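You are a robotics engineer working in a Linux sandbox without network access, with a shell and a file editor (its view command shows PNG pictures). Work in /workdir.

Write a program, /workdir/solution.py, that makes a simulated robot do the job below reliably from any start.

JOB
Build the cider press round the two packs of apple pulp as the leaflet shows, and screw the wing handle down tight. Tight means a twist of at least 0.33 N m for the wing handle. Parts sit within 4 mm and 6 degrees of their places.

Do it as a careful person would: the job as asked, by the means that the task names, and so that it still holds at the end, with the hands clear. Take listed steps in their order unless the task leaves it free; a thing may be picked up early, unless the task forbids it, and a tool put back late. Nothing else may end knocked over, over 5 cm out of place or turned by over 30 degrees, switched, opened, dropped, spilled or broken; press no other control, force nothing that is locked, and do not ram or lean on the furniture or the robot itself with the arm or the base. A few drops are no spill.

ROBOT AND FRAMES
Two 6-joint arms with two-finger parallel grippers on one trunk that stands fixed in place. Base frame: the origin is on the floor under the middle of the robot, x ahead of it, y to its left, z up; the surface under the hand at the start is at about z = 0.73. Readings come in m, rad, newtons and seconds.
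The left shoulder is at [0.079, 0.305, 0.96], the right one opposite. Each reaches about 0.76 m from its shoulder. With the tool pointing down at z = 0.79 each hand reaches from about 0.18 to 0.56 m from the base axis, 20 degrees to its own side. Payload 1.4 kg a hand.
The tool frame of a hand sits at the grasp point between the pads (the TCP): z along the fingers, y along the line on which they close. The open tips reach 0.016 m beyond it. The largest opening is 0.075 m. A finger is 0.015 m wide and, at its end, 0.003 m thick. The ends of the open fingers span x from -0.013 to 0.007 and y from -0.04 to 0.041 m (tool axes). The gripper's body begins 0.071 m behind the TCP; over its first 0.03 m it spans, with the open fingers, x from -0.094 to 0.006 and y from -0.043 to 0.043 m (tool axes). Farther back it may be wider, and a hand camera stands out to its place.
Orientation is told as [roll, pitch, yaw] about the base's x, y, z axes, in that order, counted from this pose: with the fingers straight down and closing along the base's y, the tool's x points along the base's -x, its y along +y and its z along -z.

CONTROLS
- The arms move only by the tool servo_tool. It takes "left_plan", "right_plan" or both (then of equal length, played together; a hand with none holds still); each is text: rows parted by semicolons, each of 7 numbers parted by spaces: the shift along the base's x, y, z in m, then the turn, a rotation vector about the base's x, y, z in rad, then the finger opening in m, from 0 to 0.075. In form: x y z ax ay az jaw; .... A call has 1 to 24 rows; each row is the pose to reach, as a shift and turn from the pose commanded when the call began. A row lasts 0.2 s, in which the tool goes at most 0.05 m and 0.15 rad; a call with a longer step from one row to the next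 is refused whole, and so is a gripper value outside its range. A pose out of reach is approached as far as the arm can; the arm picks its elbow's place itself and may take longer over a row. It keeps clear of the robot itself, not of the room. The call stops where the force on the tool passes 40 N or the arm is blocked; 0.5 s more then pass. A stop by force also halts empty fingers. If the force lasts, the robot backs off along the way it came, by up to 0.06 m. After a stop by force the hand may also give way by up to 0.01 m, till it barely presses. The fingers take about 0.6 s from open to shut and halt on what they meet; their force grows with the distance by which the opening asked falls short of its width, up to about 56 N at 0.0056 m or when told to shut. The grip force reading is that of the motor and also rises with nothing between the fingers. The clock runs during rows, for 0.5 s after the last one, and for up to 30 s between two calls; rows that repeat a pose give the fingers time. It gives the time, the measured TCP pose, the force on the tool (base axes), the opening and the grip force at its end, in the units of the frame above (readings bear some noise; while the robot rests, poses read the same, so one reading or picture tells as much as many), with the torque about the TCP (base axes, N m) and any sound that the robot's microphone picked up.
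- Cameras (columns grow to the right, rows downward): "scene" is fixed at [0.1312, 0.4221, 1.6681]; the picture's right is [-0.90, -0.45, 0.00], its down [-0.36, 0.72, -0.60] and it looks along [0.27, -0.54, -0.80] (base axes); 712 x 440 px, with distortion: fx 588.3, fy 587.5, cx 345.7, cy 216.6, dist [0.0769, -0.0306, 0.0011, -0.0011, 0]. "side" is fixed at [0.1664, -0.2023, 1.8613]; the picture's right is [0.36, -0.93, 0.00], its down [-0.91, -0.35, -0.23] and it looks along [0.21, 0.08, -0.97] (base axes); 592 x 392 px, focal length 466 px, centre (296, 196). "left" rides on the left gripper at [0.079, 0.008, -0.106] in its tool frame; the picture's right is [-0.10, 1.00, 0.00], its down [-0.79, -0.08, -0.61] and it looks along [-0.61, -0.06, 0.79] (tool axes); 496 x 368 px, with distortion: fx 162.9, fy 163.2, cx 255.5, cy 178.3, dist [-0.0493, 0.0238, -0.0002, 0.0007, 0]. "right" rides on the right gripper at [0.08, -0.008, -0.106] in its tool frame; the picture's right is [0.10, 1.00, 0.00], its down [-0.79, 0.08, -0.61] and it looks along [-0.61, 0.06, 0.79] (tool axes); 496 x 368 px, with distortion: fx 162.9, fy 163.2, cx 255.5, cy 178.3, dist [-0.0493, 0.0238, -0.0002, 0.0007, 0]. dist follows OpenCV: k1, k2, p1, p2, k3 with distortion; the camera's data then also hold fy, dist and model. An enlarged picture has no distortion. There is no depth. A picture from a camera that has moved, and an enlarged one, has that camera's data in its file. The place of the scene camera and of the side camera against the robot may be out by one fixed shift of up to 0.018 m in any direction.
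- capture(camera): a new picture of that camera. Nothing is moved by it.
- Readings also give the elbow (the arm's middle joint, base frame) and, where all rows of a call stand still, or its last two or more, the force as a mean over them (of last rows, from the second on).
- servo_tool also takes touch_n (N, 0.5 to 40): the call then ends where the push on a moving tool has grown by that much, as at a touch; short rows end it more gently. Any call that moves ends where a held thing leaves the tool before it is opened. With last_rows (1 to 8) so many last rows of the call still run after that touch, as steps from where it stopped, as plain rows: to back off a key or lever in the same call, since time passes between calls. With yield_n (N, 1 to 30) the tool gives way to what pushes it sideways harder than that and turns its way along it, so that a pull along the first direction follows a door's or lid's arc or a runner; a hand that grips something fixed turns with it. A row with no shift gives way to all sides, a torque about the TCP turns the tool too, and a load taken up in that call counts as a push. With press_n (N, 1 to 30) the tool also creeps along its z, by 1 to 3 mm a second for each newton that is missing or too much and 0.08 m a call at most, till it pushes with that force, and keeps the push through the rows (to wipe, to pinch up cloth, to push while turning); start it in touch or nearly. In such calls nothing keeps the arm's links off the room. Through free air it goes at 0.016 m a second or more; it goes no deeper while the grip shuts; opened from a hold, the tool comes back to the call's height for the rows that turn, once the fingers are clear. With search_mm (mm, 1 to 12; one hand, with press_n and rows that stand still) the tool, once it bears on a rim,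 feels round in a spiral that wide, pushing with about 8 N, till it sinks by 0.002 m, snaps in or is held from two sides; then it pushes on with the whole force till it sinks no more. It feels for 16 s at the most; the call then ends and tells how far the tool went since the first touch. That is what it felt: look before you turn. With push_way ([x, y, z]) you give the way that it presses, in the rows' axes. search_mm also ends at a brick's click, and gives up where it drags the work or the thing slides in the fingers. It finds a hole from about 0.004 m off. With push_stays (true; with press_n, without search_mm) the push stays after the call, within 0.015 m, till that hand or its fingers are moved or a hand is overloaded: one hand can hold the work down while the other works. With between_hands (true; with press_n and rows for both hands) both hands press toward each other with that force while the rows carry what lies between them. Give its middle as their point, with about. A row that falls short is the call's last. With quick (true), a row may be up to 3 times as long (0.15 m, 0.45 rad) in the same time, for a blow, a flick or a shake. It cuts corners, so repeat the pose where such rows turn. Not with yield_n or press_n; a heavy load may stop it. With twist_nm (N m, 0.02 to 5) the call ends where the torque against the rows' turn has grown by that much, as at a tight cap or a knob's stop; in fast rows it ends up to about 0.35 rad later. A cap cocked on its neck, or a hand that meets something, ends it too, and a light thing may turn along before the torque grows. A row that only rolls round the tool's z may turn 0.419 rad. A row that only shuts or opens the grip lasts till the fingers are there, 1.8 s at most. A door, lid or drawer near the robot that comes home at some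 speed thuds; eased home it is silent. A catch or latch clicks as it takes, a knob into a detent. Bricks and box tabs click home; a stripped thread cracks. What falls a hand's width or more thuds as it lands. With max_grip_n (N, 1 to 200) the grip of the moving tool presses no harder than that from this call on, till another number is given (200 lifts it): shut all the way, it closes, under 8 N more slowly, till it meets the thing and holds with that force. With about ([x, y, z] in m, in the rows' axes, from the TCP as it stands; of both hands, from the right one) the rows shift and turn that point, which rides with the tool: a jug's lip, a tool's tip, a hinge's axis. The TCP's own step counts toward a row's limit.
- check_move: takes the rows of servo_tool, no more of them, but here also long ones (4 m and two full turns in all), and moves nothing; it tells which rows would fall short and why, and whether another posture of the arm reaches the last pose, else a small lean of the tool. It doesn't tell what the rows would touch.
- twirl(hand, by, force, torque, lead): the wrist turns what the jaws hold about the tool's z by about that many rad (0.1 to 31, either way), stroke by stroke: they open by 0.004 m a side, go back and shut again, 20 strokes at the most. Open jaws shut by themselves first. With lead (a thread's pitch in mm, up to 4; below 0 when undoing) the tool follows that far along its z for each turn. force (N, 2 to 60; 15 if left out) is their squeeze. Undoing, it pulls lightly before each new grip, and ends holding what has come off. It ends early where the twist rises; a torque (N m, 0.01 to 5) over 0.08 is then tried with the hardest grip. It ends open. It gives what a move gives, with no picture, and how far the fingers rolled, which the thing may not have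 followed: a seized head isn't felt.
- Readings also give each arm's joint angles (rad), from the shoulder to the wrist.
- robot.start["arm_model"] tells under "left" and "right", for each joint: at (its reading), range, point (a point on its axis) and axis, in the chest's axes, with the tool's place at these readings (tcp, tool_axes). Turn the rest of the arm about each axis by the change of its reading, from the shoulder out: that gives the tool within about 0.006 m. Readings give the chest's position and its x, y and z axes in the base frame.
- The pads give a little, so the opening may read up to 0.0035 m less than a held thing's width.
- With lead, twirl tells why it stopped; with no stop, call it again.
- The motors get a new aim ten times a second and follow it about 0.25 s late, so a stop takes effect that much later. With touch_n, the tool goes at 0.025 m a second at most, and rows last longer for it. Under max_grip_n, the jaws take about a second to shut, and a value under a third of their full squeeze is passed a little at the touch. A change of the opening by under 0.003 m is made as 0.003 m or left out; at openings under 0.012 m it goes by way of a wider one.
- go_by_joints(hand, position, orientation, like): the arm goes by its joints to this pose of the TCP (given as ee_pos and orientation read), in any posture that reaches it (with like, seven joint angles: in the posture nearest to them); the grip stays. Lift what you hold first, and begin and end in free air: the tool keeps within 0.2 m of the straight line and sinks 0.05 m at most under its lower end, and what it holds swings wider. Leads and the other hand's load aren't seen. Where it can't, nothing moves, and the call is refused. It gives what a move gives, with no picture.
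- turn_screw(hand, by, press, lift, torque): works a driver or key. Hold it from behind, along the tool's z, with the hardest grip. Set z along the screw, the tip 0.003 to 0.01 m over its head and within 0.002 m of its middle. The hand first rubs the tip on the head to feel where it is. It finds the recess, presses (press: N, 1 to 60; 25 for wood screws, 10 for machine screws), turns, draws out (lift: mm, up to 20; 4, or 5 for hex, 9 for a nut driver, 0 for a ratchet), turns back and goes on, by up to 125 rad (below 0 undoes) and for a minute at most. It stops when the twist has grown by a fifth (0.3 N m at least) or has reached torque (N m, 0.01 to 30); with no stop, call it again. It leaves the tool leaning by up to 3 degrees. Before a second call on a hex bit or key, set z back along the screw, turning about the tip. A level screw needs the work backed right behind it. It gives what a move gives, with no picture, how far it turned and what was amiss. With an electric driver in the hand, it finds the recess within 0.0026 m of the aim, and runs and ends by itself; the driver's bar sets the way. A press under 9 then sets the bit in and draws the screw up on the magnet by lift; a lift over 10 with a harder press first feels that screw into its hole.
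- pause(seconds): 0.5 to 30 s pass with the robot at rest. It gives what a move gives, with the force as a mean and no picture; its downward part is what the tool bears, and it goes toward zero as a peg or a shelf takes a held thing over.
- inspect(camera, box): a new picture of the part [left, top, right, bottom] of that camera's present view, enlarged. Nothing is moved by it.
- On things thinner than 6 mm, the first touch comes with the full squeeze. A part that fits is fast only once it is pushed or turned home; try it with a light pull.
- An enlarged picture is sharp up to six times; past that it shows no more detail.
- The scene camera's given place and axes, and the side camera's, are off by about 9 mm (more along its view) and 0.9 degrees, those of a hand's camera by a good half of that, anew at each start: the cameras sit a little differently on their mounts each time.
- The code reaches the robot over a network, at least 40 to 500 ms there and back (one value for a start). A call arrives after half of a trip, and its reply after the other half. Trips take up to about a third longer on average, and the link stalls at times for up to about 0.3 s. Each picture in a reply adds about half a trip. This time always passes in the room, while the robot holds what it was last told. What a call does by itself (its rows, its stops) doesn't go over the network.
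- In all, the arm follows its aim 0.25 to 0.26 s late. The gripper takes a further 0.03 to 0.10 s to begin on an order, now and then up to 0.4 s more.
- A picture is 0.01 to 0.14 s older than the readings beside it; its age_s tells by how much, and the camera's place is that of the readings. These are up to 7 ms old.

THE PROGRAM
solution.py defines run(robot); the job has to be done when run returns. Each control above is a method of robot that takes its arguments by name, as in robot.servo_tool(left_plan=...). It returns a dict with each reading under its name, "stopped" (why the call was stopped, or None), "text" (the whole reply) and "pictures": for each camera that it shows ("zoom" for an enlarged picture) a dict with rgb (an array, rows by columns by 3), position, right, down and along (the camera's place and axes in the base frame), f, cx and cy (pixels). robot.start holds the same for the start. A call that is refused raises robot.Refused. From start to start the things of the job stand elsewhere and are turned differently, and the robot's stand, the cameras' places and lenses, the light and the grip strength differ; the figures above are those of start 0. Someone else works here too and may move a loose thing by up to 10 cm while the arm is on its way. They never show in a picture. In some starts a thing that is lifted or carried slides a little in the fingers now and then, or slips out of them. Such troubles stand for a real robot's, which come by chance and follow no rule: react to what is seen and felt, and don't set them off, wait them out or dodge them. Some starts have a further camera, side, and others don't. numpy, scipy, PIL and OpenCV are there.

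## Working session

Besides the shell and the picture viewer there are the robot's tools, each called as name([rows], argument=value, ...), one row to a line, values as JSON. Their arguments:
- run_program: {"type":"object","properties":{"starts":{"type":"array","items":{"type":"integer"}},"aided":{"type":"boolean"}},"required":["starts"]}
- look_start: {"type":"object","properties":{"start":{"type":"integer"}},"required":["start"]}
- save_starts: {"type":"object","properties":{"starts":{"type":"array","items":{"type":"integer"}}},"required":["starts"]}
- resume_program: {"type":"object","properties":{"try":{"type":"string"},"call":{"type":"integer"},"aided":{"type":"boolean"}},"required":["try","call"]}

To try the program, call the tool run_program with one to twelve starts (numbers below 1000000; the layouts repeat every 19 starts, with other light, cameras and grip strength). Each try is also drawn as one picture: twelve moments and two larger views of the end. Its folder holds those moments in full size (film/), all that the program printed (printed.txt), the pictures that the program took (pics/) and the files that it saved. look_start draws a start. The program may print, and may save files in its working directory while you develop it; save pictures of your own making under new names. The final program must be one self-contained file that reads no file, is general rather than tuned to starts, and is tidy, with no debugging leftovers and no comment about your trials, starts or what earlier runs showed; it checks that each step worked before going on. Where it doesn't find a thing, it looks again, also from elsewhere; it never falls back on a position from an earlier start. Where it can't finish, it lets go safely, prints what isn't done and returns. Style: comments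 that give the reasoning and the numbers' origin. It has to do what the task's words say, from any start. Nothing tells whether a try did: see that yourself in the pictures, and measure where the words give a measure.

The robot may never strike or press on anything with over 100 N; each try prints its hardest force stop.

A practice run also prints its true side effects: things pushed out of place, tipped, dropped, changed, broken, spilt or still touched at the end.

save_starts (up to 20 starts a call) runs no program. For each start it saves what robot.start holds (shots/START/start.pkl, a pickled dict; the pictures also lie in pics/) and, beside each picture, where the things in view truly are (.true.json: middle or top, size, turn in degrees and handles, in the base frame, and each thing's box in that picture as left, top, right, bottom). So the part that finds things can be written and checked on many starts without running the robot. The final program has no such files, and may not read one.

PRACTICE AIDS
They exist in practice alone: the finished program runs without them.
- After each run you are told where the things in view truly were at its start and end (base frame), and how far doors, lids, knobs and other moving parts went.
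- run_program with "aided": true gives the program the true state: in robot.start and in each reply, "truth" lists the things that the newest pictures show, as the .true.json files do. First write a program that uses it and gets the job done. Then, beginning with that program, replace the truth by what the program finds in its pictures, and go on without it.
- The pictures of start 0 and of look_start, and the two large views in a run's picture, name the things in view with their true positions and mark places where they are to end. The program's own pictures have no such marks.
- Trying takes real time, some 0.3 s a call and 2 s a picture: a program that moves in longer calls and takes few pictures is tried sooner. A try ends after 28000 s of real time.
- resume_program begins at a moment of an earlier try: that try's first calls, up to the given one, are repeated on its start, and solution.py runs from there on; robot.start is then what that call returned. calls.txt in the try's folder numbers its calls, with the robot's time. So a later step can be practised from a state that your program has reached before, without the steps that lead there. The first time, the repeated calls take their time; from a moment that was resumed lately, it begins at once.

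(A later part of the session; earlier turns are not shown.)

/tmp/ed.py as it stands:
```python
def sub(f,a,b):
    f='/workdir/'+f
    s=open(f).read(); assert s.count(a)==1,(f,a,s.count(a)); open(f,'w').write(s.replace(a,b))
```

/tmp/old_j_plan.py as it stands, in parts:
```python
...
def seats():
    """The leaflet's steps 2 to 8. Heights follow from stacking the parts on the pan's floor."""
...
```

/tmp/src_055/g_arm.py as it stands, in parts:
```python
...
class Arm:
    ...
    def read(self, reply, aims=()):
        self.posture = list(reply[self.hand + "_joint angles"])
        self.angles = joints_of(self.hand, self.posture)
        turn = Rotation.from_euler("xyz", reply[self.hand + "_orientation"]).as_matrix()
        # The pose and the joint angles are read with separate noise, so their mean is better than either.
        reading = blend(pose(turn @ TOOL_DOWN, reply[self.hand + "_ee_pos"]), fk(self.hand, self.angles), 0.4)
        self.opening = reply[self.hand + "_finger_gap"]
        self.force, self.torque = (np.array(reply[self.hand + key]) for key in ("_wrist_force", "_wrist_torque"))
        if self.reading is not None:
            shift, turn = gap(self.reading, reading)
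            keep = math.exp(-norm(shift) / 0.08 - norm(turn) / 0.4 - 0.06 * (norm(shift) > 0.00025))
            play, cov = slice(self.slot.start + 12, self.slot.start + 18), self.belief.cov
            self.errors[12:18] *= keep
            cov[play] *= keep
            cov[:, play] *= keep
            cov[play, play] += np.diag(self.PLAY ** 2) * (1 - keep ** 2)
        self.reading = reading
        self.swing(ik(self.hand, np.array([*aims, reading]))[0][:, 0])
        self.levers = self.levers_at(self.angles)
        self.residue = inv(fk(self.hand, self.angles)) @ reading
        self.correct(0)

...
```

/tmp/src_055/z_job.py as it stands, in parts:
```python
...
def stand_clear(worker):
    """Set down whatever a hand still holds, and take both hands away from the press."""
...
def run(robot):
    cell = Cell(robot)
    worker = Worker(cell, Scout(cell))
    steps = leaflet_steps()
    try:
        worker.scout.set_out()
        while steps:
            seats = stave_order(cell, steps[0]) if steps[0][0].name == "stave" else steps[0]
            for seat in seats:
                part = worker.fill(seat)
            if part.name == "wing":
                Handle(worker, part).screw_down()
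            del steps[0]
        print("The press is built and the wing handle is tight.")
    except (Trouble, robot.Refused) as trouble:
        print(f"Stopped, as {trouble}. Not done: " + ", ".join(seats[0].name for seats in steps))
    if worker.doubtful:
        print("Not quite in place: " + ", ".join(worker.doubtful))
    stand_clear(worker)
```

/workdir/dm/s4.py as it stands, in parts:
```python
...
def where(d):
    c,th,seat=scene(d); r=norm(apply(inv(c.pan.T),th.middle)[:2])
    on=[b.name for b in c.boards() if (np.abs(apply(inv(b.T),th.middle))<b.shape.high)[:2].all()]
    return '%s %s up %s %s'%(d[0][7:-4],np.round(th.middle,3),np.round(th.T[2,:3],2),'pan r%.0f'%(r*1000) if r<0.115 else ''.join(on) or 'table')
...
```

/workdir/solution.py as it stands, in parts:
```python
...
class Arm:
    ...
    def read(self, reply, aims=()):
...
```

```bash
cd /workdir; W=200 ./lg 058_start91 'PLAN push|pushed|SEATED pack|hunted' | sed 's/PLAN push TROUBLE Shove 0.0 None//; s/TROUBLE//' | cut -c1-130
```

```text
121  left pack [0.487 0.299 0.756] [-0.98  0.1   0.17] tool [ 0.31  0.   -0.95] by [-49.4  32.3   0. ] want [0.456 0.301 0.75 ] [-
135  pushed to [0.49  0.3   0.756] [-0.98  0.07  0.18] off [ 11.12   1.5  -15.31] 346.5
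135  left pack [0.49  0.3   0.756] [-0.98  0.07  0.18] tool [ 0.31  0.   -0.95] by [-29.    0.7   0. ] want [0.475 0.299 0.75 ] [-
148  pushed to [0.488 0.299 0.756] [-0.98  0.07  0.17] off [10.73  0.27 -2.2 ] 401.1
148  left pack [0.488 0.299 0.756] [-0.98  0.07  0.17] tool [ 0.31  0.   -0.95] by [-38.6  21.    0. ] want [0.465 0.3   0.75 ] [-
175  hunted pack moved [ 0.5 -0.1 -0.2] to [0.493 0.3   0.756] up [-0.98  0.05  0.19] t 482.2
175  pushed to [0.493 0.3   0.756] [-0.98  0.05  0.19] off [11.35  0.58 -8.53] 482.2
175  left pack [0.493 0.3   0.756] [-0.98  0.05  0.19] tool [ 0.31  0.   -0.95] by [-29.    1.4   0. ] want [0.478 0.299 0.75 ] [-
188  pushed to [0.491 0.3   0.756] [-0.98  0.05  0.18] off [10.65  0.37 -2.93] 535.9
188  left pack [0.491 0.3   0.756] [-0.98  0.05  0.18] tool [ 0.  0. -1.] by [-40.7  16.6   0. ] want [0.465 0.302 0.75 ] [-10.61 
202  pushed to [0.49  0.3   0.756] [-0.98  0.05  0.18] off [ 10.81   1.12 -11.13] 592.5
202  left pack [0.49  0.3   0.756] [-0.98  0.05  0.18] tool [ 0.31  0.   -0.95] by [-53.7  24.4   0. ] want [0.452 0.304 0.75 ] [-
230  hunted pack moved [ 0.1 -0.2  0.5] to [0.477 0.306 0.757] up [-0.96 -0.21  0.19] t 680.6
230  pushed to [0.477 0.306 0.757] [-0.96 -0.21  0.19] off [ 11.71 -11.47  -1.26] 680.6
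230  left pack [0.477 0.306 0.757] [-0.96 -0.21  0.19] tool [ 0.  0. -1.] by [-102.3   18.6    0. ] want [0.393 0.305 0.75 ] [-14.
248  pushed to [0.405 0.308 0.748] [-0.97 -0.25 -0.02] off [  3.47 -14.49 -21.02] 746.2
248  left pack [0.405 0.308 0.748] [-0.97 -0.25 -0.02] tool [ 0.  0. -1.] by [-133.5  -11.3    0. ] want [0.286 0.294 0.75 ] [-1.7
267  pushed to [0.289 0.291 0.754] [-0.97 -0.23  0.1 ] off [  7.52 -12.33 -14.61] 812.8
267  left pack [0.289 0.291 0.754] [-0.97 -0.23  0.1 ] tool [ 0.  0. -1.] by [ -3.1 -28.8   0. ] want [0.287 0.276 0.75 ] [-5.81 1
282  pushed to [0.294 0.283 0.75 ] [-1.    0.01  0.  ] off [ 0.03  0.29 -1.09] 874.4
282 PLAN push  Righting None True left pack [0.294 0.283 0.75 ] [-1.    0.01  0.  ] tool [ 0.02  0.42 -0.91] by [  8.1 126.   93.7
307  pushed to [0.296 0.344 0.786] [ 0.    0.01 -1.  ] off [-0.03  0.42  0.49] 930.2
345 SEATED pack [-1.3  0.7  0.1] [-0.27 -0.22 -0.1 ] t 1001.3
```

```bash
cd /workdir && cat > /tmp/e5.py <<'E'
exec(open('/tmp/ed.py').read())
sub('src/z_job.py','''        print("The press is built and the wing handle is tight.")
    except (Trouble, robot.Refused) as trouble:
        print(f"Stopped, as {trouble}. Not done: " + ", ".join(seats[0].name for seats in steps))
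    if worker.doubtful:
        print("Not quite in place: " + ", ".join(worker.doubtful))
    stand_clear(worker)
''','''        print("The press is built and the wing handle is tight.")
    except Exception as trouble:
        # Whatever has gone wrong, the hands must still be emptied and taken away.
        print(f"Stopped: {trouble}. The leaflet's steps that are not done: " + ", ".join(seats[0].name for seats in steps))
    if worker.doubtful:
        print("Seen a little beyond 4 mm or 6 degrees from its place: " + ", ".join(worker.doubtful))
    stand_clear(worker)
''')
E
python3 /tmp/e5.py; ./mk.sh final; rm -rf /tmp/src_059; cp -r src /tmp/src_059; sed -n 1,45p solution.py; python3 -m pyflakes solution.py 2>&1 | head; awk 'length>140' solution.py | wc -l; grep -n -i -E 'open\(|pickle|truth|print\(|start [0-9]|trial|run [0-9]' solution.py | cut -c1-150; cat src/n_wing.py
```

```text
import contextlib
import copy
import itertools
import math

import cv2
import numpy as np
from scipy.linalg import block_diag
from scipy.sparse.csgraph import dijkstra
from scipy.spatial import ConvexHull, cKDTree
from scipy.spatial.distance import cdist
from scipy.spatial.transform import Rotation

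UP = np.array([0.0, 0.0, 1.0])
TOOL_DOWN = np.diag([-1.0, 1.0, -1.0])    # tool axes at roll = pitch = yaw = 0
DEG = math.pi / 180


def rot(v):
    """Rotation matrix of a rotation vector."""
    return cv2.Rodrigues(np.asarray(v, float).reshape(3, 1))[0]


def rotvec(R):
    return Rotation.from_matrix(R).as_rotvec()


def rx(a):
    return rot([a, 0, 0])


def ry(a):
    return rot([0, a, 0])


def rz(a):
    return rot([0, 0, a])


def pose(R=None, p=(0, 0, 0)):
    T = np.eye(4)
    if R is not None:
        T[:3, :3] = R
    T[:3, 3] = p
    return T
python3.13: No module named pyflakes
1
778:    def trial(self):
1352:            with self.belief.trial():
1934:                with cell.belief.trial():
2097:        with self.cell.belief.trial():
2714:    with cell.belief.trial():
3339:        print("The press is built and the wing handle is tight.")
3342:        print(f"Stopped: {trouble}. The leaflet's steps that are not done: " + ", ".join(seats[0].name for seats in steps))
3344:        print("Seen a little beyond 4 mm or 6 degrees from its place: " + ", ".join(worker.doubtful))


# ----------------------------------------------------------- the wing handle
class Handle:
    """Screws the wing handle down, once its thread has taken.

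    No arm can stand upright over the spindle to spin it. So the shut fingers push a wing round
    like a crank till it bears on the collar, and then push it near its end with a known force.
    """

    TIP = np.array([-0.005, 0, 0.001])    # the place on the shut fingers that bears on a wing's upper edge
    RADII = np.array([0.036, 0.030])    # of its round, along the fingers' width and across; between hub and wing tip
    DRAG, LIMIT = 2.7, 6.0    # N on a wing: what the free thread takes, and what shows that the handle bears
    # 15 N at 0.04 m make 0.6 N m. With 3 N lost in the joints and the touch 4 mm farther in it is still 0.43, for 0.33 asked.
    LEVER, FORCE = 0.04, 15

    def __init__(self, worker, wing):
        self.worker, self.cell, self.wing = worker, worker.cell, wing
        self.under = [t for t in self.cell.things if t.name in ("block", "collar")]

    def gap(self):
        return self.wing.T[2, 3] - max(apply(t.T, t.shape.corners)[:, 2].max() for t in self.under)

    def locate(self):
        """Measure the handle's height and turn, which the fingers may not have left as they felt it."""
        cell, wing = self.cell, self.wing
        pts = patch(wing.T[:3, 3] - 0.04 * UP, 0.05, 0.05, 0.075)
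        for _ in range(3):
            with cell.all_views(pts, [cell.pan, *self.under]) as shots:
                local = pose(rz(yaw_of(wing.local)), wing.local[2, 3] * UP)
                wing.reset(cell.pan, local, spread6([0.5, 0.5, 1.5], [0.7, 0.7, 10]))
                cell.choose_turn(wing, shots, range(0, 180, 30))
                fits = cell.reconcile(wing, shots)
            if support(fits) > 0.4:
                return
            arm = cell.arms["left" if wing.T[1, 3] > 0 else "right"]
            vantage(cell, arm, pts, self.worker.scout.before[arm])
        raise Trouble("the wing handle is not to be seen on the spindle")

    def round_of(self, way, tilt, angles, z):
        """Tool poses with TIP at `angles` round the spindle; the fingers lean by `tilt` toward the azimuth `way`."""
        R, angles = rz(way) @ ry(-tilt) @ TOOL_DOWN, np.asarray(angles)
        radii = np.hypot(self.RADII[0] * np.cos(angles - way), self.RADII[1] * np.sin(angles - way))
        tips = np.c_[radii * np.cos(angles), radii * np.sin(angles), np.broadcast_to(z, len(angles))]
        return shifted(pose(R, [*self.cell.pan.T[:2, 3], 0] - R @ self.TIP), tips)

    def choose_round(self, z):
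        """The arm, azimuth and lean for cranking. The fingers are a wedge that stands evenly at a lean of 16 degrees."""
        cell, choices = self.cell, []
        for arm, aside, tilt in itertools.product(cell.arms.values(), (0, -20, 20), range(16, 50, 4)):
            out = self.wing.T[:3, 3] - arm.foot[:3, 3]
            way = math.atan2(out[1], out[0]) + aside * DEG
            tools = self.round_of(way, tilt * DEG, np.arange(8) * math.pi / 4, z)
            q, reserve = arm.solve(np.vstack([tools, shifted(tools, 0.03 * UP)]))
            if reserve.min() > 0.1 and arm.room(q, 0, cell.obstacles(skip=[self.wing]), 0.005).min() > 0.002:
                choices.append((tilt + 0.1 * abs(aside) + 150 * max(0, 0.35 - reserve.min()), arm, way, tilt * DEG, q))
        if not choices:
            raise Trouble("no arm reaches round the spindle")
        return min(choices, key=lambda choice: choice[0])[1:]

    def crank(self, most):
        """Push a wing round by up to `most` rad; returns whether it has come to a stop."""
        cell, wing, axis = self.cell, self.wing, self.cell.pan.T[:3, 3]
        level, left = wing.T[2, 3] + WING_H - 0.004, self.gap() / PITCH * 2 * math.pi
        arm, way, tilt, postures = self.choose_round(level)
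        self.worker.make_room(arm, postures, apply(wing.T, wing.shape.corners))
        self.worker.set_fingers(arm, 0)
        # The fingers go in 55 degrees behind a wing, and touch it at about 22.
        start = angle = yaw_of(wing.T) + 112 * DEG
        entry, touch = self.round_of(way, tilt, [start + 33 * DEG, start], level)
        travel(cell, arm, shifted(entry, 0.03 * UP))
        arm.settle(entry, 0.002)
        arm.line(touch, 0.008)
        arm.trim, force = np.zeros(6), self.DRAG
        while start - angle < most and force < self.LIMIT:
            # Short steps where the collar may be near, as a stopped wing builds up 1 N for each 10 degrees.
            near_end = start - angle > left - 3
            angles = angle - np.arange(1, 3 if near_end else 7) * 12.5 * DEG
            tools = self.round_of(way, tilt, angles, level - PITCH * (start - angles) / (2 * math.pi))
            # The push is put into the aims, and some of it downward, or the fingers would ride up and over.
            pushes = [force * (rz(a) @ [0, -1, -0.4]) for a in angles]
            arm.move([arm.aim_for(T, push, self.TIP) for T, push in zip(tools, pushes)], 0.012)
            tip, wanted = apply(arm.T, self.TIP) - axis, apply(tools[-1], self.TIP) - axis
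            lag = wrap(math.atan2(tip[1], tip[0]) - angles[-1])
            # The arm gives 5 to 10 mm a newton; half of that is made up at a time, so that it doesn't hunt.
            angle, force = angles[-1] + lag, max(1.0, force + 60 * lag * norm(wanted[:2]))
            if tip[2] > wanted[2] + 0.008 or abs(norm(tip[:2]) - norm(wanted[:2])) > 0.012:
                force = 0.0
                break
        arm.line(self.round_of(way, tilt, [angle + 15 * DEG], apply(arm.T, self.TIP)[2])[0], 0.008)
        arm.line(shifted(arm.T, 0.04 * UP))
        wing.local = screwed(wing.local, np.zeros(3), [start - angle])[0]
        return force >= self.LIMIT

    def choose_push(self):
        """The arm and the tool's pose for pushing a wing, the place on the fingers that bears on it, and that wing's frame.

        The frame has x along the wing, so that the push goes along -y. The narrower the touch, the surer is
        its lever, and the nearer to the fingertips, the less it tends to ride up.
        """
        cell, choices = self.cell, []
        pts = np.vstack([finger.edges[finger.edges[:, 2] > -0.01, :3] for finger in FINGERS.values()])
        for arm, half, tilt, roll in itertools.product(cell.arms.values(), (90, 270), range(8, 60, 8), range(-90, 91, 15)):
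            frame = pose(rz(yaw_of(self.wing.T) + half * DEG), self.wing.T[:3, 3])
            out = frame[:3, 3] - arm.foot[:3, 3]
            R = rz(math.atan2(out[1], out[0])) @ ry(-tilt * DEG) @ rz(roll * DEG) @ TOOL_DOWN
            # The fingertips go 13 mm below the top of the wing, which is 11 mm thick and has rounded edges.
            along, ahead, above = ((pts - 0.016 * UP) @ R.T @ frame[:3, :3]).T
            lead = (above < 0.011) & (ahead < ahead[above < 0.011].min() + 0.002)
            point = pts[lead].mean(0)
            tool = pose(R, apply(frame, [self.LEVER, 0.0055, WING_H - 0.013 + above[lead].mean()]) - R @ point)
            q, reserve = arm.solve(shifted(tool, np.array([[0, 0.015, 0.03], [0, 0.015, 0], [0, -0.015, 0]]) @ frame[:3, :3].T))
            if (reserve.min() > 0.1 and arm.room(q, 0, cell.obstacles(skip=[self.wing]), 0.005).min() > 0.002
                    and arm.room(q[:2], 0, [(self.wing.shape, self.wing.T)], 0.005).min() > 0.003):
                cost = 100 * np.ptp(along[lead]) + 50 * abs(above[lead].mean() - 0.003) + 8 * max(0, 0.45 - reserve.min())
                choices.append((cost, arm, tool, point, frame))
        if not choices:
            raise Trouble("no arm can push the wing handle")
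        return min(choices, key=lambda choice: choice[0])[1:]

    def tighten(self):
        """Push a wing ever harder, following it as it yields; returns whether it has stood the full force."""
        cell, wing = self.cell, self.wing
        arm, tool, point, frame = self.choose_push()
        before = shifted(tool, 0.015 * frame[:3, 1])
        self.worker.make_room(arm, arm.solve(shifted(before, [0 * UP, 0.03 * UP]))[0], apply(wing.T, wing.shape.corners))
        self.worker.set_fingers(arm, 0)
        travel(cell, arm, shifted(before, 0.03 * UP))
        arm.settle(before, 0.002)
        arm.line(tool, 0.008)
        arm.trim, steer, tight, angle = np.zeros(6), np.zeros(3), False, 0.0
        touch = apply(inv(frame) @ tool, point)
        for force in range(2, self.FORCE + 4):
            now = frame @ pose(rz(-angle))
            # Pressing down as well keeps the fingers on the wing, and the pan on its feet.
            push = now[:3, :3] @ (force * np.array([0, -1, -0.3]) + steer)
            arm.move([arm.aim_for(shifted(tool, apply(now, touch) - apply(frame, touch)), push, point)], 0.012)
            astray, behind, above = apply(inv(now) @ arm.T, point) - touch
            # A seated handle yields a degree for each newton; 8 mm is twelve.
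            if max(abs(astray), -behind, above) > 0.008:
                break
            angle -= behind / self.LEVER
            steer -= 120 * np.array([astray, 0, above])
            if tight := force >= self.FORCE and arm.force @ now[:3, 1] > self.FORCE - 4:
                break
        arm.move([arm.aim_for(arm.T)], 0.012)
        arm.line(shifted(arm.T, 0.008 * now[:3, 1]), 0.008)
        arm.line(shifted(arm.T, 0.04 * UP))
        wing.local = screwed(wing.local, np.zeros(3), [angle])[0]
        return tight

    def screw_down(self):
        stopped = tight = False
        for _ in range(14):
            self.locate()
            if stopped and self.gap() < 0.0015:
                if tight:
                    return
                stopped = tight = self.tighten()
            else:
                stopped, tight = self.crank(min(self.gap() / PITCH + 0.6, 2.2) * 2 * math.pi), False
        raise Trouble("the wing handle won't come tight")
```

```bash
cd /workdir && cat > /tmp/e6.py <<'E'
s=open('src/a_geom.py').read()
open('src/a_geom.py','w').write('''"""Builds the cider press round the two packs of pulp, and screws its wing handle down.

The leaflet's order is: packs, eight staves, hoop, two plates, bridge block, thrust collar, wing handle.

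The arms' readings and the cameras' places are out by more than the parts' play. So one Kalman
filter holds their errors together with the poses of all things, and is corrected by fitting
the things' outlines to pictures. Each part is measured before it is taken, again in the fingers
and against the pan, and once more after it is let go. What has been moved or has slipped is
sought anew, shoved free or stood up if need be, and brought again.

Poses are 4 x 4 matrices; units are metres, radians and newtons.
"""
'''+s)
E
python3 /tmp/e6.py; ./mk.sh final; awk 'length>140{print FILENAME": "FNR": "$0}' src/*.py; cat > /tmp/unused.py <<'E'
import ast,re,collections
s=open('/workdir/solution.py').read(); t=ast.parse(s)
names=collections.Counter(re.findall(r'[A-Za-z_]\w*',s))
for n in ast.walk(t):
    if isinstance(n,(ast.FunctionDef,ast.ClassDef)) and names[n.name]<2: print('unused',n.name)
    if isinstance(n,ast.Name) and isinstance(n.ctx,ast.Store) and names[n.id]<2: print('unused var',n.id,n.lineno)
    if isinstance(n,ast.Attribute) and isinstance(n.ctx,ast.Store) and names[n.attr]<2: print('unused attr',n.attr,n.lineno)
    if isinstance(n,ast.alias) and names[n.asname or n.name]<2: print('unused import',n.name)
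for f in ast.walk(t):
    if isinstance(f,ast.FunctionDef):
        st={n.id for n in ast.walk(f) if isinstance(n,ast.Name) and isinstance(n.ctx,ast.Store)}|{a.arg for a in f.args.args}
        ld={n.id for n in ast.walk(f) if isinstance(n,ast.Name) and isinstance(n.ctx,ast.Load)}|{n.target.id for n in ast.walk(f) if isinstance(n,ast.AugAssign) and isinstance(n.target,ast.Name)}
        if d:=st-ld-{'_','self'}: print(f.name,f.lineno,d)
E
python3 /tmp/unused.py
```

```text
src/k_hunt.py: 131:         ups = np.where(rng.random((len(poses), 1)) < 0.5, rng.choice(np.r_[np.eye(3), -np.eye(3)], len(poses)), rng.normal(size=along.shape))
unused attr torque 935
merit 1630 {'q'}
```

```bash
cd /workdir && sed -n 1622,1645p solution.py; grep -n "\.torque\b" solution.py exp/*.py | cut -c1-140 | head
```

```text
    take_posture(cell, arm, good_postures(arm, merit))
    before.append(arm.q)


def park(cell, arm, pts, shun=()):
    """Get an arm out of the way of the work at the points and of the fixed cameras, with its own camera on them."""
    middle = pts.mean(0)

    def merit(q, frames):
        hand = frames[:, 5:, :3, 3]
        away = np.linalg.norm((hand - middle)[..., :2], axis=2).min(1)
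        aside = (SIDE[arm.hand] * (hand[..., 1] - middle[1])).min(1)
        near = np.maximum(0.3 - away, 0) + np.maximum(0.25 - aside, 0)
        return sight(cell.cameras[arm.hand], frames, pts)[0].mean(1) - 2 * shadow(cell, frames, pts) - 10 * near

    take_posture(cell, arm, good_postures(arm, merit), shun)
# ------------------------------------------------------------ finding things
def level_grid(low, high, step):
    """Points [row, column, 2] of a level plane; rows run along x and columns along y."""
    return np.stack(np.meshgrid(*(np.arange(a, b, step) for a, b in zip(low, high)), indexing="ij"), -1)


def patch(middle, half_x, half_y, height):
    """Points all through a box that stands on `middle`."""
solution.py:935:        self.force, self.torque = (np.array(reply[self.hand + key]) for key in ("_wrist_force", "_wrist_torque"))
exp/t2.py:50:        log('twist %.1f asked %.2f felt %.2f defl %.2f Keff %.0f'%(angle/DEG,asked,(arm.torque+np.cross(arm.T[:3,3]-axis,arm.fo
```

```bash
cd /workdir && cat > /tmp/e7.py <<'E'
exec(open('/tmp/ed.py').read())
sub('src/g_arm.py','''        self.opening = reply[self.hand + "_finger_gap"]
        self.force, self.torque = (np.array(reply[self.hand + key]) for key in ("_wrist_force", "_wrist_torque"))
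''','''        self.opening, self.force = reply[self.hand + "_finger_gap"], np.array(reply[self.hand + "_wrist_force"])
''')
sub('src/k_hunt.py','''        ups = np.where(rng.random((len(poses), 1)) < 0.5, rng.choice(np.r_[np.eye(3), -np.eye(3)], len(poses)), rng.normal(size=along.shape))
''','''        axes = np.r_[np.eye(3), -np.eye(3)]
        ups = np.where(rng.random((len(poses), 1)) < 0.5, rng.choice(axes, len(poses)), rng.normal(size=along.shape))
''')
E
python3 /tmp/e7.py; ./mk.sh final; rm -rf /tmp/src_059; cp -r src /tmp/src_059; cp solution.py /tmp/final_059.py; md5sum solution.py; pgrep -fa s5.py
```

```text
f7be3a7434ad08badfc2393253f4c118  solution.py
```

run_program(starts=[95,96,97,98,99,100,101,102,103,104])

```text
start 95: the program ran to its end; ended at 1111 s after 718 calls; force stops 0; side effects: none; picture: runs/059_start95/film.png
truly, at the start (base frame, m): press pan middle [0.519, -0.228, 0.838], turned -84.0 degrees; oak stave middle [0.621, 0.115, 0.796], turned -93.0 degrees; oak stave middle [0.616, 0.026, 0.796], turned -93.0 degrees; oak stave middle [0.566, 0.118, 0.796], turned -93.0 degrees; oak stave middle [0.561, 0.028, 0.796], turned -93.0 degrees; oak stave middle [0.511, 0.121, 0.796], turned -93.0 degrees; oak stave middle [0.506, 0.031, 0.796], turned -93.0 degrees; oak stave middle [0.456, 0.124, 0.796], turned -93.0 degrees; oak stave middle [0.451, 0.034, 0.796], turned -93.0 degrees; pack of apple pulp middle [0.314, 0.134, 0.751], turned 141.0 degrees; half round plate middle [0.463, -0.452, 0.757], turned -90.0 degrees; pack of apple pulp middle [0.309, -0.078, 0.75], turned 132.0 degrees; half round plate middle [0.462, -0.564, 0.757], turned -90.0 degrees; basket hoop middle [0.576, -0.478, 0.759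], turned -90.0 degrees; bridge block middle [0.593, -0.591, 0.751], turned -90.0 degrees; thrust collar middle [0.351, -0.62, 0.743], turned -43.0 degrees
truly, at the end (base frame, m): press pan middle [0.519, -0.228, 0.838], turned -84.0 degrees; oak stave middle [0.477, -0.256, 0.817], turned -62.0 degrees; oak stave middle [0.561, -0.28, 0.817], turned -151.0 degrees; oak stave middle [0.514, -0.285, 0.817], turned 163.0 degrees; oak stave middle [0.585, -0.198, 0.817], turned 118.0 degrees; oak stave middle [0.59, -0.244, 0.817], turned -107.0 degrees; oak stave middle [0.502, -0.173, 0.817], turned -152.0 degrees; oak stave middle [0.472, -0.209, 0.817], turned -107.0 degrees; oak stave middle [0.549, -0.168, 0.817], turned 163.0 degrees; pack of apple pulp middle [0.505, -0.228, 0.807], turned 95.0 degrees; half round plate middle [0.559, -0.224, 0.872], turned -84.0 degrees; pack of apple pulp middle [0.56, -0.225, 0.807], turned -85.0 degrees; half round plate middle [0.502, -0.228, 0.872], turned 95.0 degrees; basket hoop middle [0.529, -0.226, 0.881], turned -84.0 degrees; bridge block middle [0.532, -0.228, 0.903], turned -86.0 degrees; thrust collar middle [0.531, -0.227, 0.922], turned -53.0 degrees
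The press is built and the wing handle is tight.

start 96: the program ran to its end; ended at 1279 s after 819 calls; force stops 0; side effects: none; picture: runs/059_start96/film.png
truly, at the start (base frame, m): press pan middle [0.422, -0.007, 0.838], turned -80.0 degrees; oak stave middle [0.565, 0.328, 0.796], turned -91.0 degrees; oak stave middle [0.564, 0.238, 0.796], turned -91.0 degrees; oak stave middle [0.51, 0.328, 0.796], turned -91.0 degrees; oak stave middle [0.509, 0.238, 0.796], turned -91.0 degrees; oak stave middle [0.455, 0.329, 0.796], turned -91.0 degrees; oak stave middle [0.454, 0.239, 0.796], turned -91.0 degrees; oak stave middle [0.4, 0.329, 0.796], turned -91.0 degrees; oak stave middle [0.399, 0.239, 0.796], turned -91.0 degrees; pack of apple pulp middle [0.327, 0.394, 0.786], turned 158.0 degrees; half round plate middle [0.398, -0.256, 0.757], turned -87.0 degrees; pack of apple pulp middle [0.324, 0.204, 0.786], turned 127.0 degrees; half round plate middle [0.405, -0.368, 0.757], turned -87.0 degrees; basket hoop middle [0.513, -0.275, 0.759], turned -87.0 degrees; bridge block middle [0.537, -0.387, 0.751], turned -87.0 degrees; thrust collar middle [0.297, -0.377, 0.745], turned -26.0 degrees
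truly, at the end (base frame, m): press pan middle [0.422, -0.007, 0.838], turned -80.0 degrees; oak stave middle [0.486, 0.029, 0.817], turned -57.0 degrees; oak stave middle [0.383, -0.038, 0.817], turned -58.0 degrees; oak stave middle [0.401, 0.047, 0.817], turned 33.0 degrees; oak stave middle [0.374, 0.009, 0.817], turned -103.0 degrees; oak stave middle [0.495, -0.018, 0.817], turned -102.0 degrees; oak stave middle [0.421, -0.065, 0.817], turned 168.0 degrees; oak stave middle [0.468, -0.056, 0.817], turned -147.0 degrees; oak stave middle [0.448, 0.056, 0.817], turned 168.0 degrees; pack of apple pulp middle [0.408, -0.011, 0.807], turned 99.0 degrees; half round plate middle [0.462, 0.0, 0.872], turned -80.0 degrees; pack of apple pulp middle [0.463, 0.0, 0.807], turned -80.0 degrees; half round plate middle [0.405, -0.011, 0.872], turned 100.0 degrees; basket hoop middle [0.435, -0.005, 0.881], turned -80.0 degrees; bridge block middle [0.436, -0.005, 0.903], turned -82.0 degrees; thrust collar middle [0.435, -0.005, 0.922], turned 148.0 degrees
The press is built and the wing handle is tight.

start 97: the program ran to its end; ended at 1125 s after 750 calls; force stops 0; side effects: none; picture: runs/059_start97/film.png
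truly, at the start (base frame, m): press pan middle [0.496, -0.132, 0.838], turned -95.0 degrees; oak stave middle [0.617, 0.254, 0.796], turned -86.0 degrees; oak stave middle [0.624, 0.164, 0.796], turned -86.0 degrees; oak stave middle [0.562, 0.25, 0.796], turned -86.0 degrees; oak stave middle [0.569, 0.16, 0.796], turned -86.0 degrees; oak stave middle [0.507, 0.245, 0.796], turned -86.0 degrees; oak stave middle [0.514, 0.156, 0.796], turned -86.0 degrees; oak stave middle [0.453, 0.241, 0.796], turned -86.0 degrees; oak stave middle [0.459, 0.152, 0.796], turned -86.0 degrees; pack of apple pulp middle [0.403, 0.276, 0.786], turned 105.0 degrees; half round plate middle [0.456, -0.339, 0.757], turned -93.0 degrees; pack of apple pulp middle [0.406, 0.107, 0.786], turned -60.0 degrees; half round plate middle [0.45, -0.451, 0.757], turned -93.0 degrees; basket hoop middle [0.568, -0.372, 0.759], turned -93.0 degrees; bridge block middle [0.579, -0.486, 0.751], turned -93.0 degrees; thrust collar middle [0.377, -0.466, 0.746], turned -93.0 degrees
truly, at the end (base frame, m): press pan middle [0.496, -0.132, 0.838], turned -95.0 degrees; oak stave middle [0.45, -0.151, 0.817], turned -72.0 degrees; oak stave middle [0.527, -0.191, 0.817], turned -162.0 degrees; oak stave middle [0.454, -0.104, 0.817], turned -117.0 degrees; oak stave middle [0.489, -0.074, 0.817], turned 18.0 degrees; oak stave middle [0.563, -0.16, 0.817], turned -117.0 degrees; oak stave middle [0.536, -0.078, 0.817], turned -27.0 degrees; oak stave middle [0.48, -0.187, 0.817], turned -27.0 degrees; oak stave middle [0.567, -0.114, 0.817], turned -72.0 degrees; pack of apple pulp middle [0.48, -0.129, 0.807], turned 85.0 degrees; half round plate middle [0.537, -0.135, 0.872], turned -95.0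 degrees; pack of apple pulp middle [0.538, -0.136, 0.807], turned -95.0 degrees; half round plate middle [0.478, -0.131, 0.872], turned 84.0 degrees; basket hoop middle [0.507, -0.134, 0.881], turned -95.0 degrees; bridge block middle [0.509, -0.134, 0.903], turned -96.0 degrees; thrust collar middle [0.508, -0.133, 0.922], turned -148.0 degrees
The press is built and the wing handle is tight.

start 98: the program ran to its end; ended at 1174 s after 680 calls; force stops 0; side effects: none; picture: runs/059_start98/film.png
truly, at the start (base frame, m): press pan middle [0.466, 0.043, 0.838], turned -83.0 degrees; oak stave middle [0.563, 0.388, 0.796], turned -91.0 degrees; oak stave middle [0.561, 0.298, 0.796], turned -91.0 degrees; oak stave middle [0.508, 0.389, 0.796], turned -91.0 degrees; oak stave middle [0.506, 0.299, 0.796], turned -91.0 degrees; oak stave middle [0.453, 0.39, 0.796], turned -91.0 degrees; oak stave middle [0.451, 0.3, 0.796], turned -91.0 degrees; oak stave middle [0.398, 0.391, 0.796], turned -91.0 degrees; oak stave middle [0.396, 0.301, 0.796], turned -91.0 degrees; pack of apple pulp middle [0.331, 0.447, 0.786], turned -71.0 degrees; half round plate middle [0.404, -0.194, 0.757], turned -90.0 degrees; pack of apple pulp middle [0.308, 0.303, 0.786], turned 163.0 degrees; half round plate middle [0.408, -0.366, 0.757], turned -114.0 degrees; basket hoop middle [0.536, -0.205, 0.759], turned 2.0 degrees; bridge block middle [0.535, -0.333, 0.751], turned -90.0 degrees; thrust collar middle [0.288, -0.327, 0.743], turned 80.0 degrees
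truly, at the end (base frame, m): press pan middle [0.466, 0.042, 0.838], turned -83.0 degrees; oak stave middle [0.538, 0.027, 0.817], turned -106.0 degrees; oak stave middle [0.532, 0.074, 0.817], turned -61.0 degrees; oak stave middle [0.425, 0.014, 0.817], turned 119.0 degrees; oak stave middle [0.495, 0.103, 0.817], turned 164.0 degrees; oak stave middle [0.449, 0.097, 0.817], turned -151.0 degrees; oak stave middle [0.462, -0.015, 0.817], turned 164.0 degrees; oak stave middle [0.419, 0.061, 0.817], turned 74.0 degrees; oak stave middle [0.509, -0.01, 0.817], turned -151.0 degrees; pack of apple pulp middle [0.506, 0.048, 0.807], turned -87.0 degrees; half round plate middle [0.508, 0.047, 0.872], turned -84.0 degrees; pack of apple pulp middle [0.451, 0.041, 0.807], turned 97.0 degrees; half round plate middle [0.45, 0.039, 0.872], turned 96.0 degrees; basket hoop middle [0.478, 0.046, 0.881], turned 97.0 degrees; bridge block middle [0.478, 0.043, 0.903], turned -85.0 degrees; thrust collar middle [0.478, 0.043, 0.922], turned -127.0 degrees
The press is built and the wing handle is tight.

start 99: the program ran to its end; ended at 1651 s after 1035 calls; force stops 0; side effects: none; picture: runs/059_start99/film.png
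truly, at the start (base frame, m): press pan middle [0.524, 0.025, 0.838], turned -83.0 degrees; oak stave middle [0.621, 0.383, 0.796], turned -87.0 degrees; oak stave middle [0.625, 0.293, 0.796], turned -87.0 degrees; oak stave middle [0.566, 0.381, 0.796], turned -87.0 degrees; oak stave middle [0.57, 0.291, 0.796], turned -87.0 degrees; oak stave middle [0.511, 0.378, 0.796], turned -87.0 degrees; oak stave middle [0.515, 0.288, 0.796], turned -87.0 degrees; oak stave middle [0.456, 0.376, 0.796], turned -87.0 degrees; oak stave middle [0.46, 0.286, 0.796], turned -87.0 degrees; pack of apple pulp middle [0.38, 0.398, 0.786], turned -140.0 degrees; half round plate middle [0.45, -0.197, 0.757], turned -90.0 degrees; pack of apple pulp middle [0.297, 0.293, 0.75], turned -117.0 degrees; half round plate middle [0.449, -0.309, 0.757], turned -90.0 degrees; basket hoop middle [0.563, -0.223, 0.759], turned -90.0 degrees; bridge block middle [0.58, -0.336, 0.751], turned -90.0 degrees; thrust collar middle [0.34, -0.343, 0.745], turned -164.0 degrees
truly, at the end (base frame, m): press pan middle [0.524, 0.025, 0.838], turned -83.0 degrees; oak stave middle [0.59, 0.056, 0.817], turned 120.0 degrees; oak stave middle [0.596, 0.01, 0.817], turned -106.0 degrees; oak stave middle [0.483, -0.004, 0.817], turned -61.0 degrees; oak stave middle [0.567, -0.027, 0.817], turned -151.0 degrees; oak stave middle [0.553, 0.085, 0.817], turned 164.0 degrees; oak stave middle [0.507, 0.079, 0.817], turned -151.0 degrees; oak stave middle [0.478, 0.042, 0.817], turned 74.0 degrees; oak stave middle [0.52, -0.033, 0.817], turned 165.0 degrees; pack of apple pulp middle [0.565, 0.03, 0.807], turned -84.0 degrees; half round plate middle [0.567, 0.025, 0.872], turned -83.0 degrees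; pack of apple pulp middle [0.51, 0.021, 0.807], turned 97.0 degrees; half round plate middle [0.509, 0.021, 0.872], turned 97.0 degrees; basket hoop middle [0.537, 0.025, 0.881], turned -82.0 degrees; bridge block middle [0.536, 0.025, 0.903], turned -84.0 degrees; thrust collar middle [0.537, 0.025, 0.922], turned 122.0 degrees
The press is built and the wing handle is tight.

start 100: the program ran to its end; ended at 1217 s after 715 calls; force stops 0; side effects: none; picture: runs/059_start100/film.png
truly, at the start (base frame, m): press pan middle [0.461, -0.006, 0.838], turned -102.0 degrees; oak stave middle [0.617, 0.333, 0.796], turned -95.0 degrees; oak stave middle [0.609, 0.243, 0.796], turned -95.0 degrees; oak stave middle [0.562, 0.338, 0.796], turned -95.0 degrees; oak stave middle [0.555, 0.248, 0.796], turned -95.0 degrees; oak stave middle [0.507, 0.342, 0.796], turned -95.0 degrees; oak stave middle [0.5, 0.252, 0.796], turned -95.0 degrees; oak stave middle [0.452, 0.347, 0.796], turned -95.0 degrees; oak stave middle [0.445, 0.257, 0.796], turned -95.0 degrees; pack of apple pulp middle [0.386, 0.372, 0.786], turned -4.0 degrees; half round plate middle [0.442, -0.241, 0.757], turned -90.0 degrees; pack of apple pulp middle [0.363, 0.231, 0.786], turned 140.0 degrees; half round plate middle [0.442, -0.353, 0.757], turned -90.0 degrees; basket hoop middle [0.556, -0.267, 0.759], turned -90.0 degrees; bridge block middle [0.573, -0.38, 0.751], turned -90.0 degrees; thrust collar middle [0.371, -0.371, 0.746], turned -90.0 degrees
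truly, at the end (base frame, m): press pan middle [0.462, -0.006, 0.838], turned -102.0 degrees; oak stave middle [0.423, 0.026, 0.817], turned -124.0 degrees; oak stave middle [0.525, -0.043, 0.817], turned -124.0 degrees; oak stave middle [0.439, -0.06, 0.818], turned 146.0 degrees; oak stave middle [0.462, 0.052, 0.817], turned 11.0 degrees; oak stave middle [0.534, 0.004, 0.817], turned 101.0 degrees; oak stave middle [0.508, 0.043, 0.817], turned -34.0 degrees; oak stave middle [0.413, -0.02, 0.817], turned -79.0 degrees; oak stave middle [0.485, -0.069, 0.817], turned -169.0 degrees; pack of apple pulp middle [0.447, -0.002, 0.807], turned 76.0 degrees; half round plate middle [0.501, -0.014, 0.872], turned -102.0 degrees; pack of apple pulp middle [0.502, -0.011, 0.807], turned -102.0 degrees; half round plate middle [0.446, -0.003, 0.872], turned 78.0 degrees; basket hoop middle [0.472, -0.008, 0.882], turned -100.0 degrees; bridge block middle [0.474, -0.009, 0.903], turned -103.0 degrees; thrust collar middle [0.474, -0.009, 0.922], turned -54.0 degrees
The press is built and the wing handle is tight.

start 101: the program ran to its end; ended at 1412 s after 760 calls; force stops 0; side effects: none; picture: runs/059_start101/film.png
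truly, at the start (base frame, m): press pan middle [0.535, 0.204, 0.838], turned -91.0 degrees; oak stave middle [0.612, 0.536, 0.796], turned -88.0 degrees; oak stave middle [0.615, 0.446, 0.796], turned -88.0 degrees; oak stave middle [0.557, 0.534, 0.796], turned -88.0 degrees; oak stave middle [0.56, 0.444, 0.796], turned -88.0 degrees; oak stave middle [0.502, 0.532, 0.796], turned -88.0 degrees; oak stave middle [0.505, 0.442, 0.796], turned -88.0 degrees; oak stave middle [0.447, 0.53, 0.796], turned -88.0 degrees; oak stave middle [0.45, 0.44, 0.796], turned -88.0 degrees; pack of apple pulp middle [0.385, 0.539, 0.786], turned -88.0 degrees; half round plate middle [0.449, -0.051, 0.757], turned -90.0 degrees; pack of apple pulp middle [0.369, 0.384, 0.786], turned -123.0 degrees; half round plate middle [0.449, -0.163, 0.757], turned -90.0 degrees; basket hoop middle [0.563, -0.077, 0.759], turned -90.0 degrees; bridge block middle [0.58, -0.19, 0.751], turned -90.0 degrees; thrust collar middle [0.353, -0.116, 0.746], turned -153.0 degrees
truly, at the end (base frame, m): press pan middle [0.535, 0.204, 0.838], turned -91.0 degrees; oak stave middle [0.491, 0.228, 0.817], turned -114.0 degrees; oak stave middle [0.49, 0.181, 0.817], turned -69.0 degrees; oak stave middle [0.572, 0.26, 0.817], turned 156.0 degrees; oak stave middle [0.603, 0.178, 0.817], turned -114.0 degrees; oak stave middle [0.525, 0.261, 0.817], turned -160.0 degrees; oak stave middle [0.605, 0.225, 0.817], turned 111.0 degrees; oak stave middle [0.569, 0.146, 0.817], turned -158.0 degrees; oak stave middle [0.522, 0.147, 0.817], turned 156.0 degrees; pack of apple pulp middle [0.52, 0.204, 0.807], turned 88.0 degrees; half round plate middle [0.575, 0.202, 0.872], turned -92.0 degrees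; pack of apple pulp middle [0.575, 0.204, 0.807], turned -91.0 degrees; half round plate middle [0.517, 0.204, 0.872], turned 88.0 degrees; basket hoop middle [0.546, 0.202, 0.881], turned -91.0 degrees; bridge block middle [0.546, 0.203, 0.903], turned -93.0 degrees; thrust collar middle [0.548, 0.203, 0.922], turned -21.0 degrees
The press is built and the wing handle is tight.

start 102: the program ran to its end; ended at 1284 s after 765 calls; force stops 0; side effects: none; picture: runs/059_start102/film.png
truly, at the start (base frame, m): press pan middle [0.461, 0.147, 0.838], turned -83.0 degrees; oak stave middle [0.577, 0.465, 0.796], turned -93.0 degrees; oak stave middle [0.572, 0.375, 0.796], turned -93.0 degrees; oak stave middle [0.522, 0.468, 0.796], turned -93.0 degrees; oak stave middle [0.517, 0.378, 0.796], turned -93.0 degrees; oak stave middle [0.467, 0.471, 0.796], turned -93.0 degrees; oak stave middle [0.462, 0.381, 0.796], turned -93.0 degrees; oak stave middle [0.412, 0.473, 0.796], turned -93.0 degrees; oak stave middle [0.407, 0.384, 0.796], turned -93.0 degrees; pack of apple pulp middle [0.352, 0.488, 0.786], turned -93.0 degrees; half round plate middle [0.406, -0.072, 0.757], turned -85.0 degrees; pack of apple pulp middle [0.269, 0.338, 0.751], turned 152.0 degrees; half round plate middle [0.416, -0.183, 0.757], turned -85.0 degrees; basket hoop middle [0.522, -0.087, 0.759], turned -85.0 degrees; bridge block middle [0.549, -0.198, 0.751], turned -85.0 degrees; thrust collar middle [0.349, -0.184, 0.746], turned -47.0 degrees
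truly, at the end (base frame, m): press pan middle [0.461, 0.147, 0.838], turned -83.0 degrees; oak stave middle [0.42, 0.118, 0.817], turned 119.0 degrees; oak stave middle [0.414, 0.165, 0.817], turned -106.0 degrees; oak stave middle [0.443, 0.202, 0.817], turned -151.0 degrees; oak stave middle [0.49, 0.207, 0.817], turned 164.0 degrees; oak stave middle [0.503, 0.095, 0.817], turned -151.0 degrees; oak stave middle [0.533, 0.132, 0.817], turned -106.0 degrees; oak stave middle [0.527, 0.178, 0.817], turned 119.0 degrees; oak stave middle [0.457, 0.089, 0.817], turned 164.0 degrees; pack of apple pulp middle [0.502, 0.154, 0.807], turned -84.0 degrees; half round plate middle [0.501, 0.153, 0.872], turned -84.0 degrees; pack of apple pulp middle [0.445, 0.141, 0.807], turned 97.0 degrees; half round plate middle [0.443, 0.143, 0.872], turned 96.0 degrees; basket hoop middle [0.472, 0.149, 0.881], turned -83.0 degrees; bridge block middle [0.474, 0.148, 0.903], turned -85.0 degrees; thrust collar middle [0.474, 0.148, 0.922], turned 2.0 degrees
The press is built and the wing handle is tight.

start 103: the program ran to its end; ended at 1540 s after 841 calls; force stops 0; side effects: none; picture: runs/059_start103/film.png
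truly, at the start (base frame, m): press pan middle [0.503, -0.207, 0.838], turned -82.0 degrees; oak stave middle [0.613, 0.119, 0.796], turned -91.0 degrees; oak stave middle [0.611, 0.029, 0.796], turned -91.0 degrees; oak stave middle [0.558, 0.12, 0.796], turned -91.0 degrees; oak stave middle [0.556, 0.03, 0.796], turned -91.0 degrees; oak stave middle [0.503, 0.121, 0.796], turned -91.0 degrees; oak stave middle [0.501, 0.031, 0.796], turned -91.0 degrees; oak stave middle [0.448, 0.122, 0.796], turned -91.0 degrees; oak stave middle [0.446, 0.032, 0.796], turned -91.0 degrees; pack of apple pulp middle [0.377, 0.069, 0.786], turned 108.0 degrees; half round plate middle [0.441, -0.436, 0.757], turned -81.0 degrees; pack of apple pulp middle [0.385, -0.037, 0.786], turned -173.0 degrees; half round plate middle [0.459, -0.546, 0.757], turned -81.0 degrees; basket hoop middle [0.558, -0.444, 0.759], turned -81.0 degrees; bridge block middle [0.592, -0.552, 0.751], turned -81.0 degrees; thrust collar middle [0.385, -0.602, 0.746], turned 65.0 degrees
truly, at the end (base frame, m): press pan middle [0.503, -0.207, 0.838], turned -82.0 degrees; oak stave middle [0.575, -0.22, 0.817], turned -104.0 degrees; oak stave middle [0.463, -0.236, 0.817], turned 121.0 degrees; oak stave middle [0.501, -0.264, 0.817], turned 166.0 degrees; oak stave middle [0.53, -0.145, 0.817], turned 166.0 degrees; oak stave middle [0.547, -0.258, 0.817], turned -149.0 degrees; oak stave middle [0.568, -0.173, 0.817], turned -59.0 degrees; oak stave middle [0.456, -0.19, 0.817], turned -104.0 degrees; oak stave middle [0.484, -0.152, 0.817], turned -149.0 degrees; pack of apple pulp middle [0.487, -0.206, 0.807], turned 99.0 degrees; half round plate middle [0.543, -0.202, 0.872], turned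 -82.0 degrees; pack of apple pulp middle [0.543, -0.202, 0.807], turned -83.0 degrees; half round plate middle [0.486, -0.209, 0.872], turned 98.0 degrees; basket hoop middle [0.514, -0.205, 0.881], turned -82.0 degrees; bridge block middle [0.515, -0.205, 0.903], turned -83.0 degrees; thrust collar middle [0.516, -0.205, 0.922], turned -179.0 degrees
The press is built and the wing handle is tight.

start 104: the program ran to its end; ended at 1392 s after 862 calls; force stops 0; side effects: none; picture: runs/059_start104/film.png
truly, at the start (base frame, m): press pan middle [0.506, 0.109, 0.838], turned -93.0 degrees; oak stave middle [0.614, 0.438, 0.796], turned -87.0 degrees; oak stave middle [0.618, 0.348, 0.796], turned -87.0 degrees; oak stave middle [0.559, 0.435, 0.796], turned -87.0 degrees; oak stave middle [0.563, 0.345, 0.796], turned -87.0 degrees; oak stave middle [0.504, 0.433, 0.796], turned -87.0 degrees; oak stave middle [0.508, 0.343, 0.796], turned -87.0 degrees; oak stave middle [0.449, 0.43, 0.796], turned -87.0 degrees; oak stave middle [0.453, 0.34, 0.796], turned -87.0 degrees; pack of apple pulp middle [0.351, 0.485, 0.786], turned -126.0 degrees; half round plate middle [0.451, -0.128, 0.757], turned -89.0 degrees; pack of apple pulp middle [0.393, 0.326, 0.786], turned -87.0 degrees; half round plate middle [0.413, -0.287, 0.757], turned -97.0 degrees; basket hoop middle [0.565, -0.152, 0.759], turned -89.0 degrees; bridge block middle [0.584, -0.265, 0.751], turned -89.0 degrees; thrust collar middle [0.339, -0.273, 0.743], turned -9.0 degrees
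truly, at the end (base frame, m): press pan middle [0.506, 0.11, 0.838], turned -93.0 degrees; oak stave middle [0.463, 0.136, 0.817], turned -116.0 degrees; oak stave middle [0.576, 0.129, 0.817], turned -71.0 degrees; oak stave middle [0.498, 0.167, 0.817], turned -161.0 degrees; oak stave middle [0.545, 0.164, 0.817], turned -26.0 degrees; oak stave middle [0.491, 0.054, 0.817], turned 154.0 degrees; oak stave middle [0.574, 0.082, 0.817], turned -116.0 degrees; oak stave middle [0.46, 0.089, 0.817], turned 109.0 degrees; oak stave middle [0.538, 0.051, 0.817], turned -161.0 degrees; pack of apple pulp middle [0.491, 0.111, 0.807], turned 86.0 degrees; half round plate middle [0.546, 0.106, 0.872], turned -94.0 degrees; pack of apple pulp middle [0.546, 0.108, 0.807], turned -94.0 degrees; half round plate middle [0.489, 0.11, 0.872], turned 86.0 degrees; basket hoop middle [0.518, 0.108, 0.881], turned -93.0 degrees; bridge block middle [0.518, 0.108, 0.903], turned -96.0 degrees; thrust collar middle [0.518, 0.108, 0.922], turned 46.0 degrees
The press is built and the wing handle is tight.
```

```bash
cd /workdir; md5sum solution.py runs/059_start95/solution.py; ls runs/059_start95 runs/059_start95/film; tail -3 runs/059_start95/calls.txt; ls runs/059_start95/pics | tail -6; grep -l -r "truly" runs/059_start95 --include=*.txt --include=*.json | head
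```

```text
f7be3a7434ad08badfc2393253f4c118  solution.py
f7be3a7434ad08badfc2393253f4c118  runs/059_start95/solution.py
runs/059_start95:
calls.txt
film
film.png
pics
printed.txt
solution.py

runs/059_start95/film:
00_0s.png
01_16s.png
02_66s.png
03_123s.png
04_187s.png
05_259s.png
06_373s.png
07_465s.png
08_580s.png
09_725s.png
10_1001s.png
11_1111s.png
716 1103.5 s servo_tool
717 1109.0 s servo_tool
718 1110.8 s servo_tool
759_zoom.json
759_zoom.png
760_zoom.json
760_zoom.png
761_zoom.json
761_zoom.png
```

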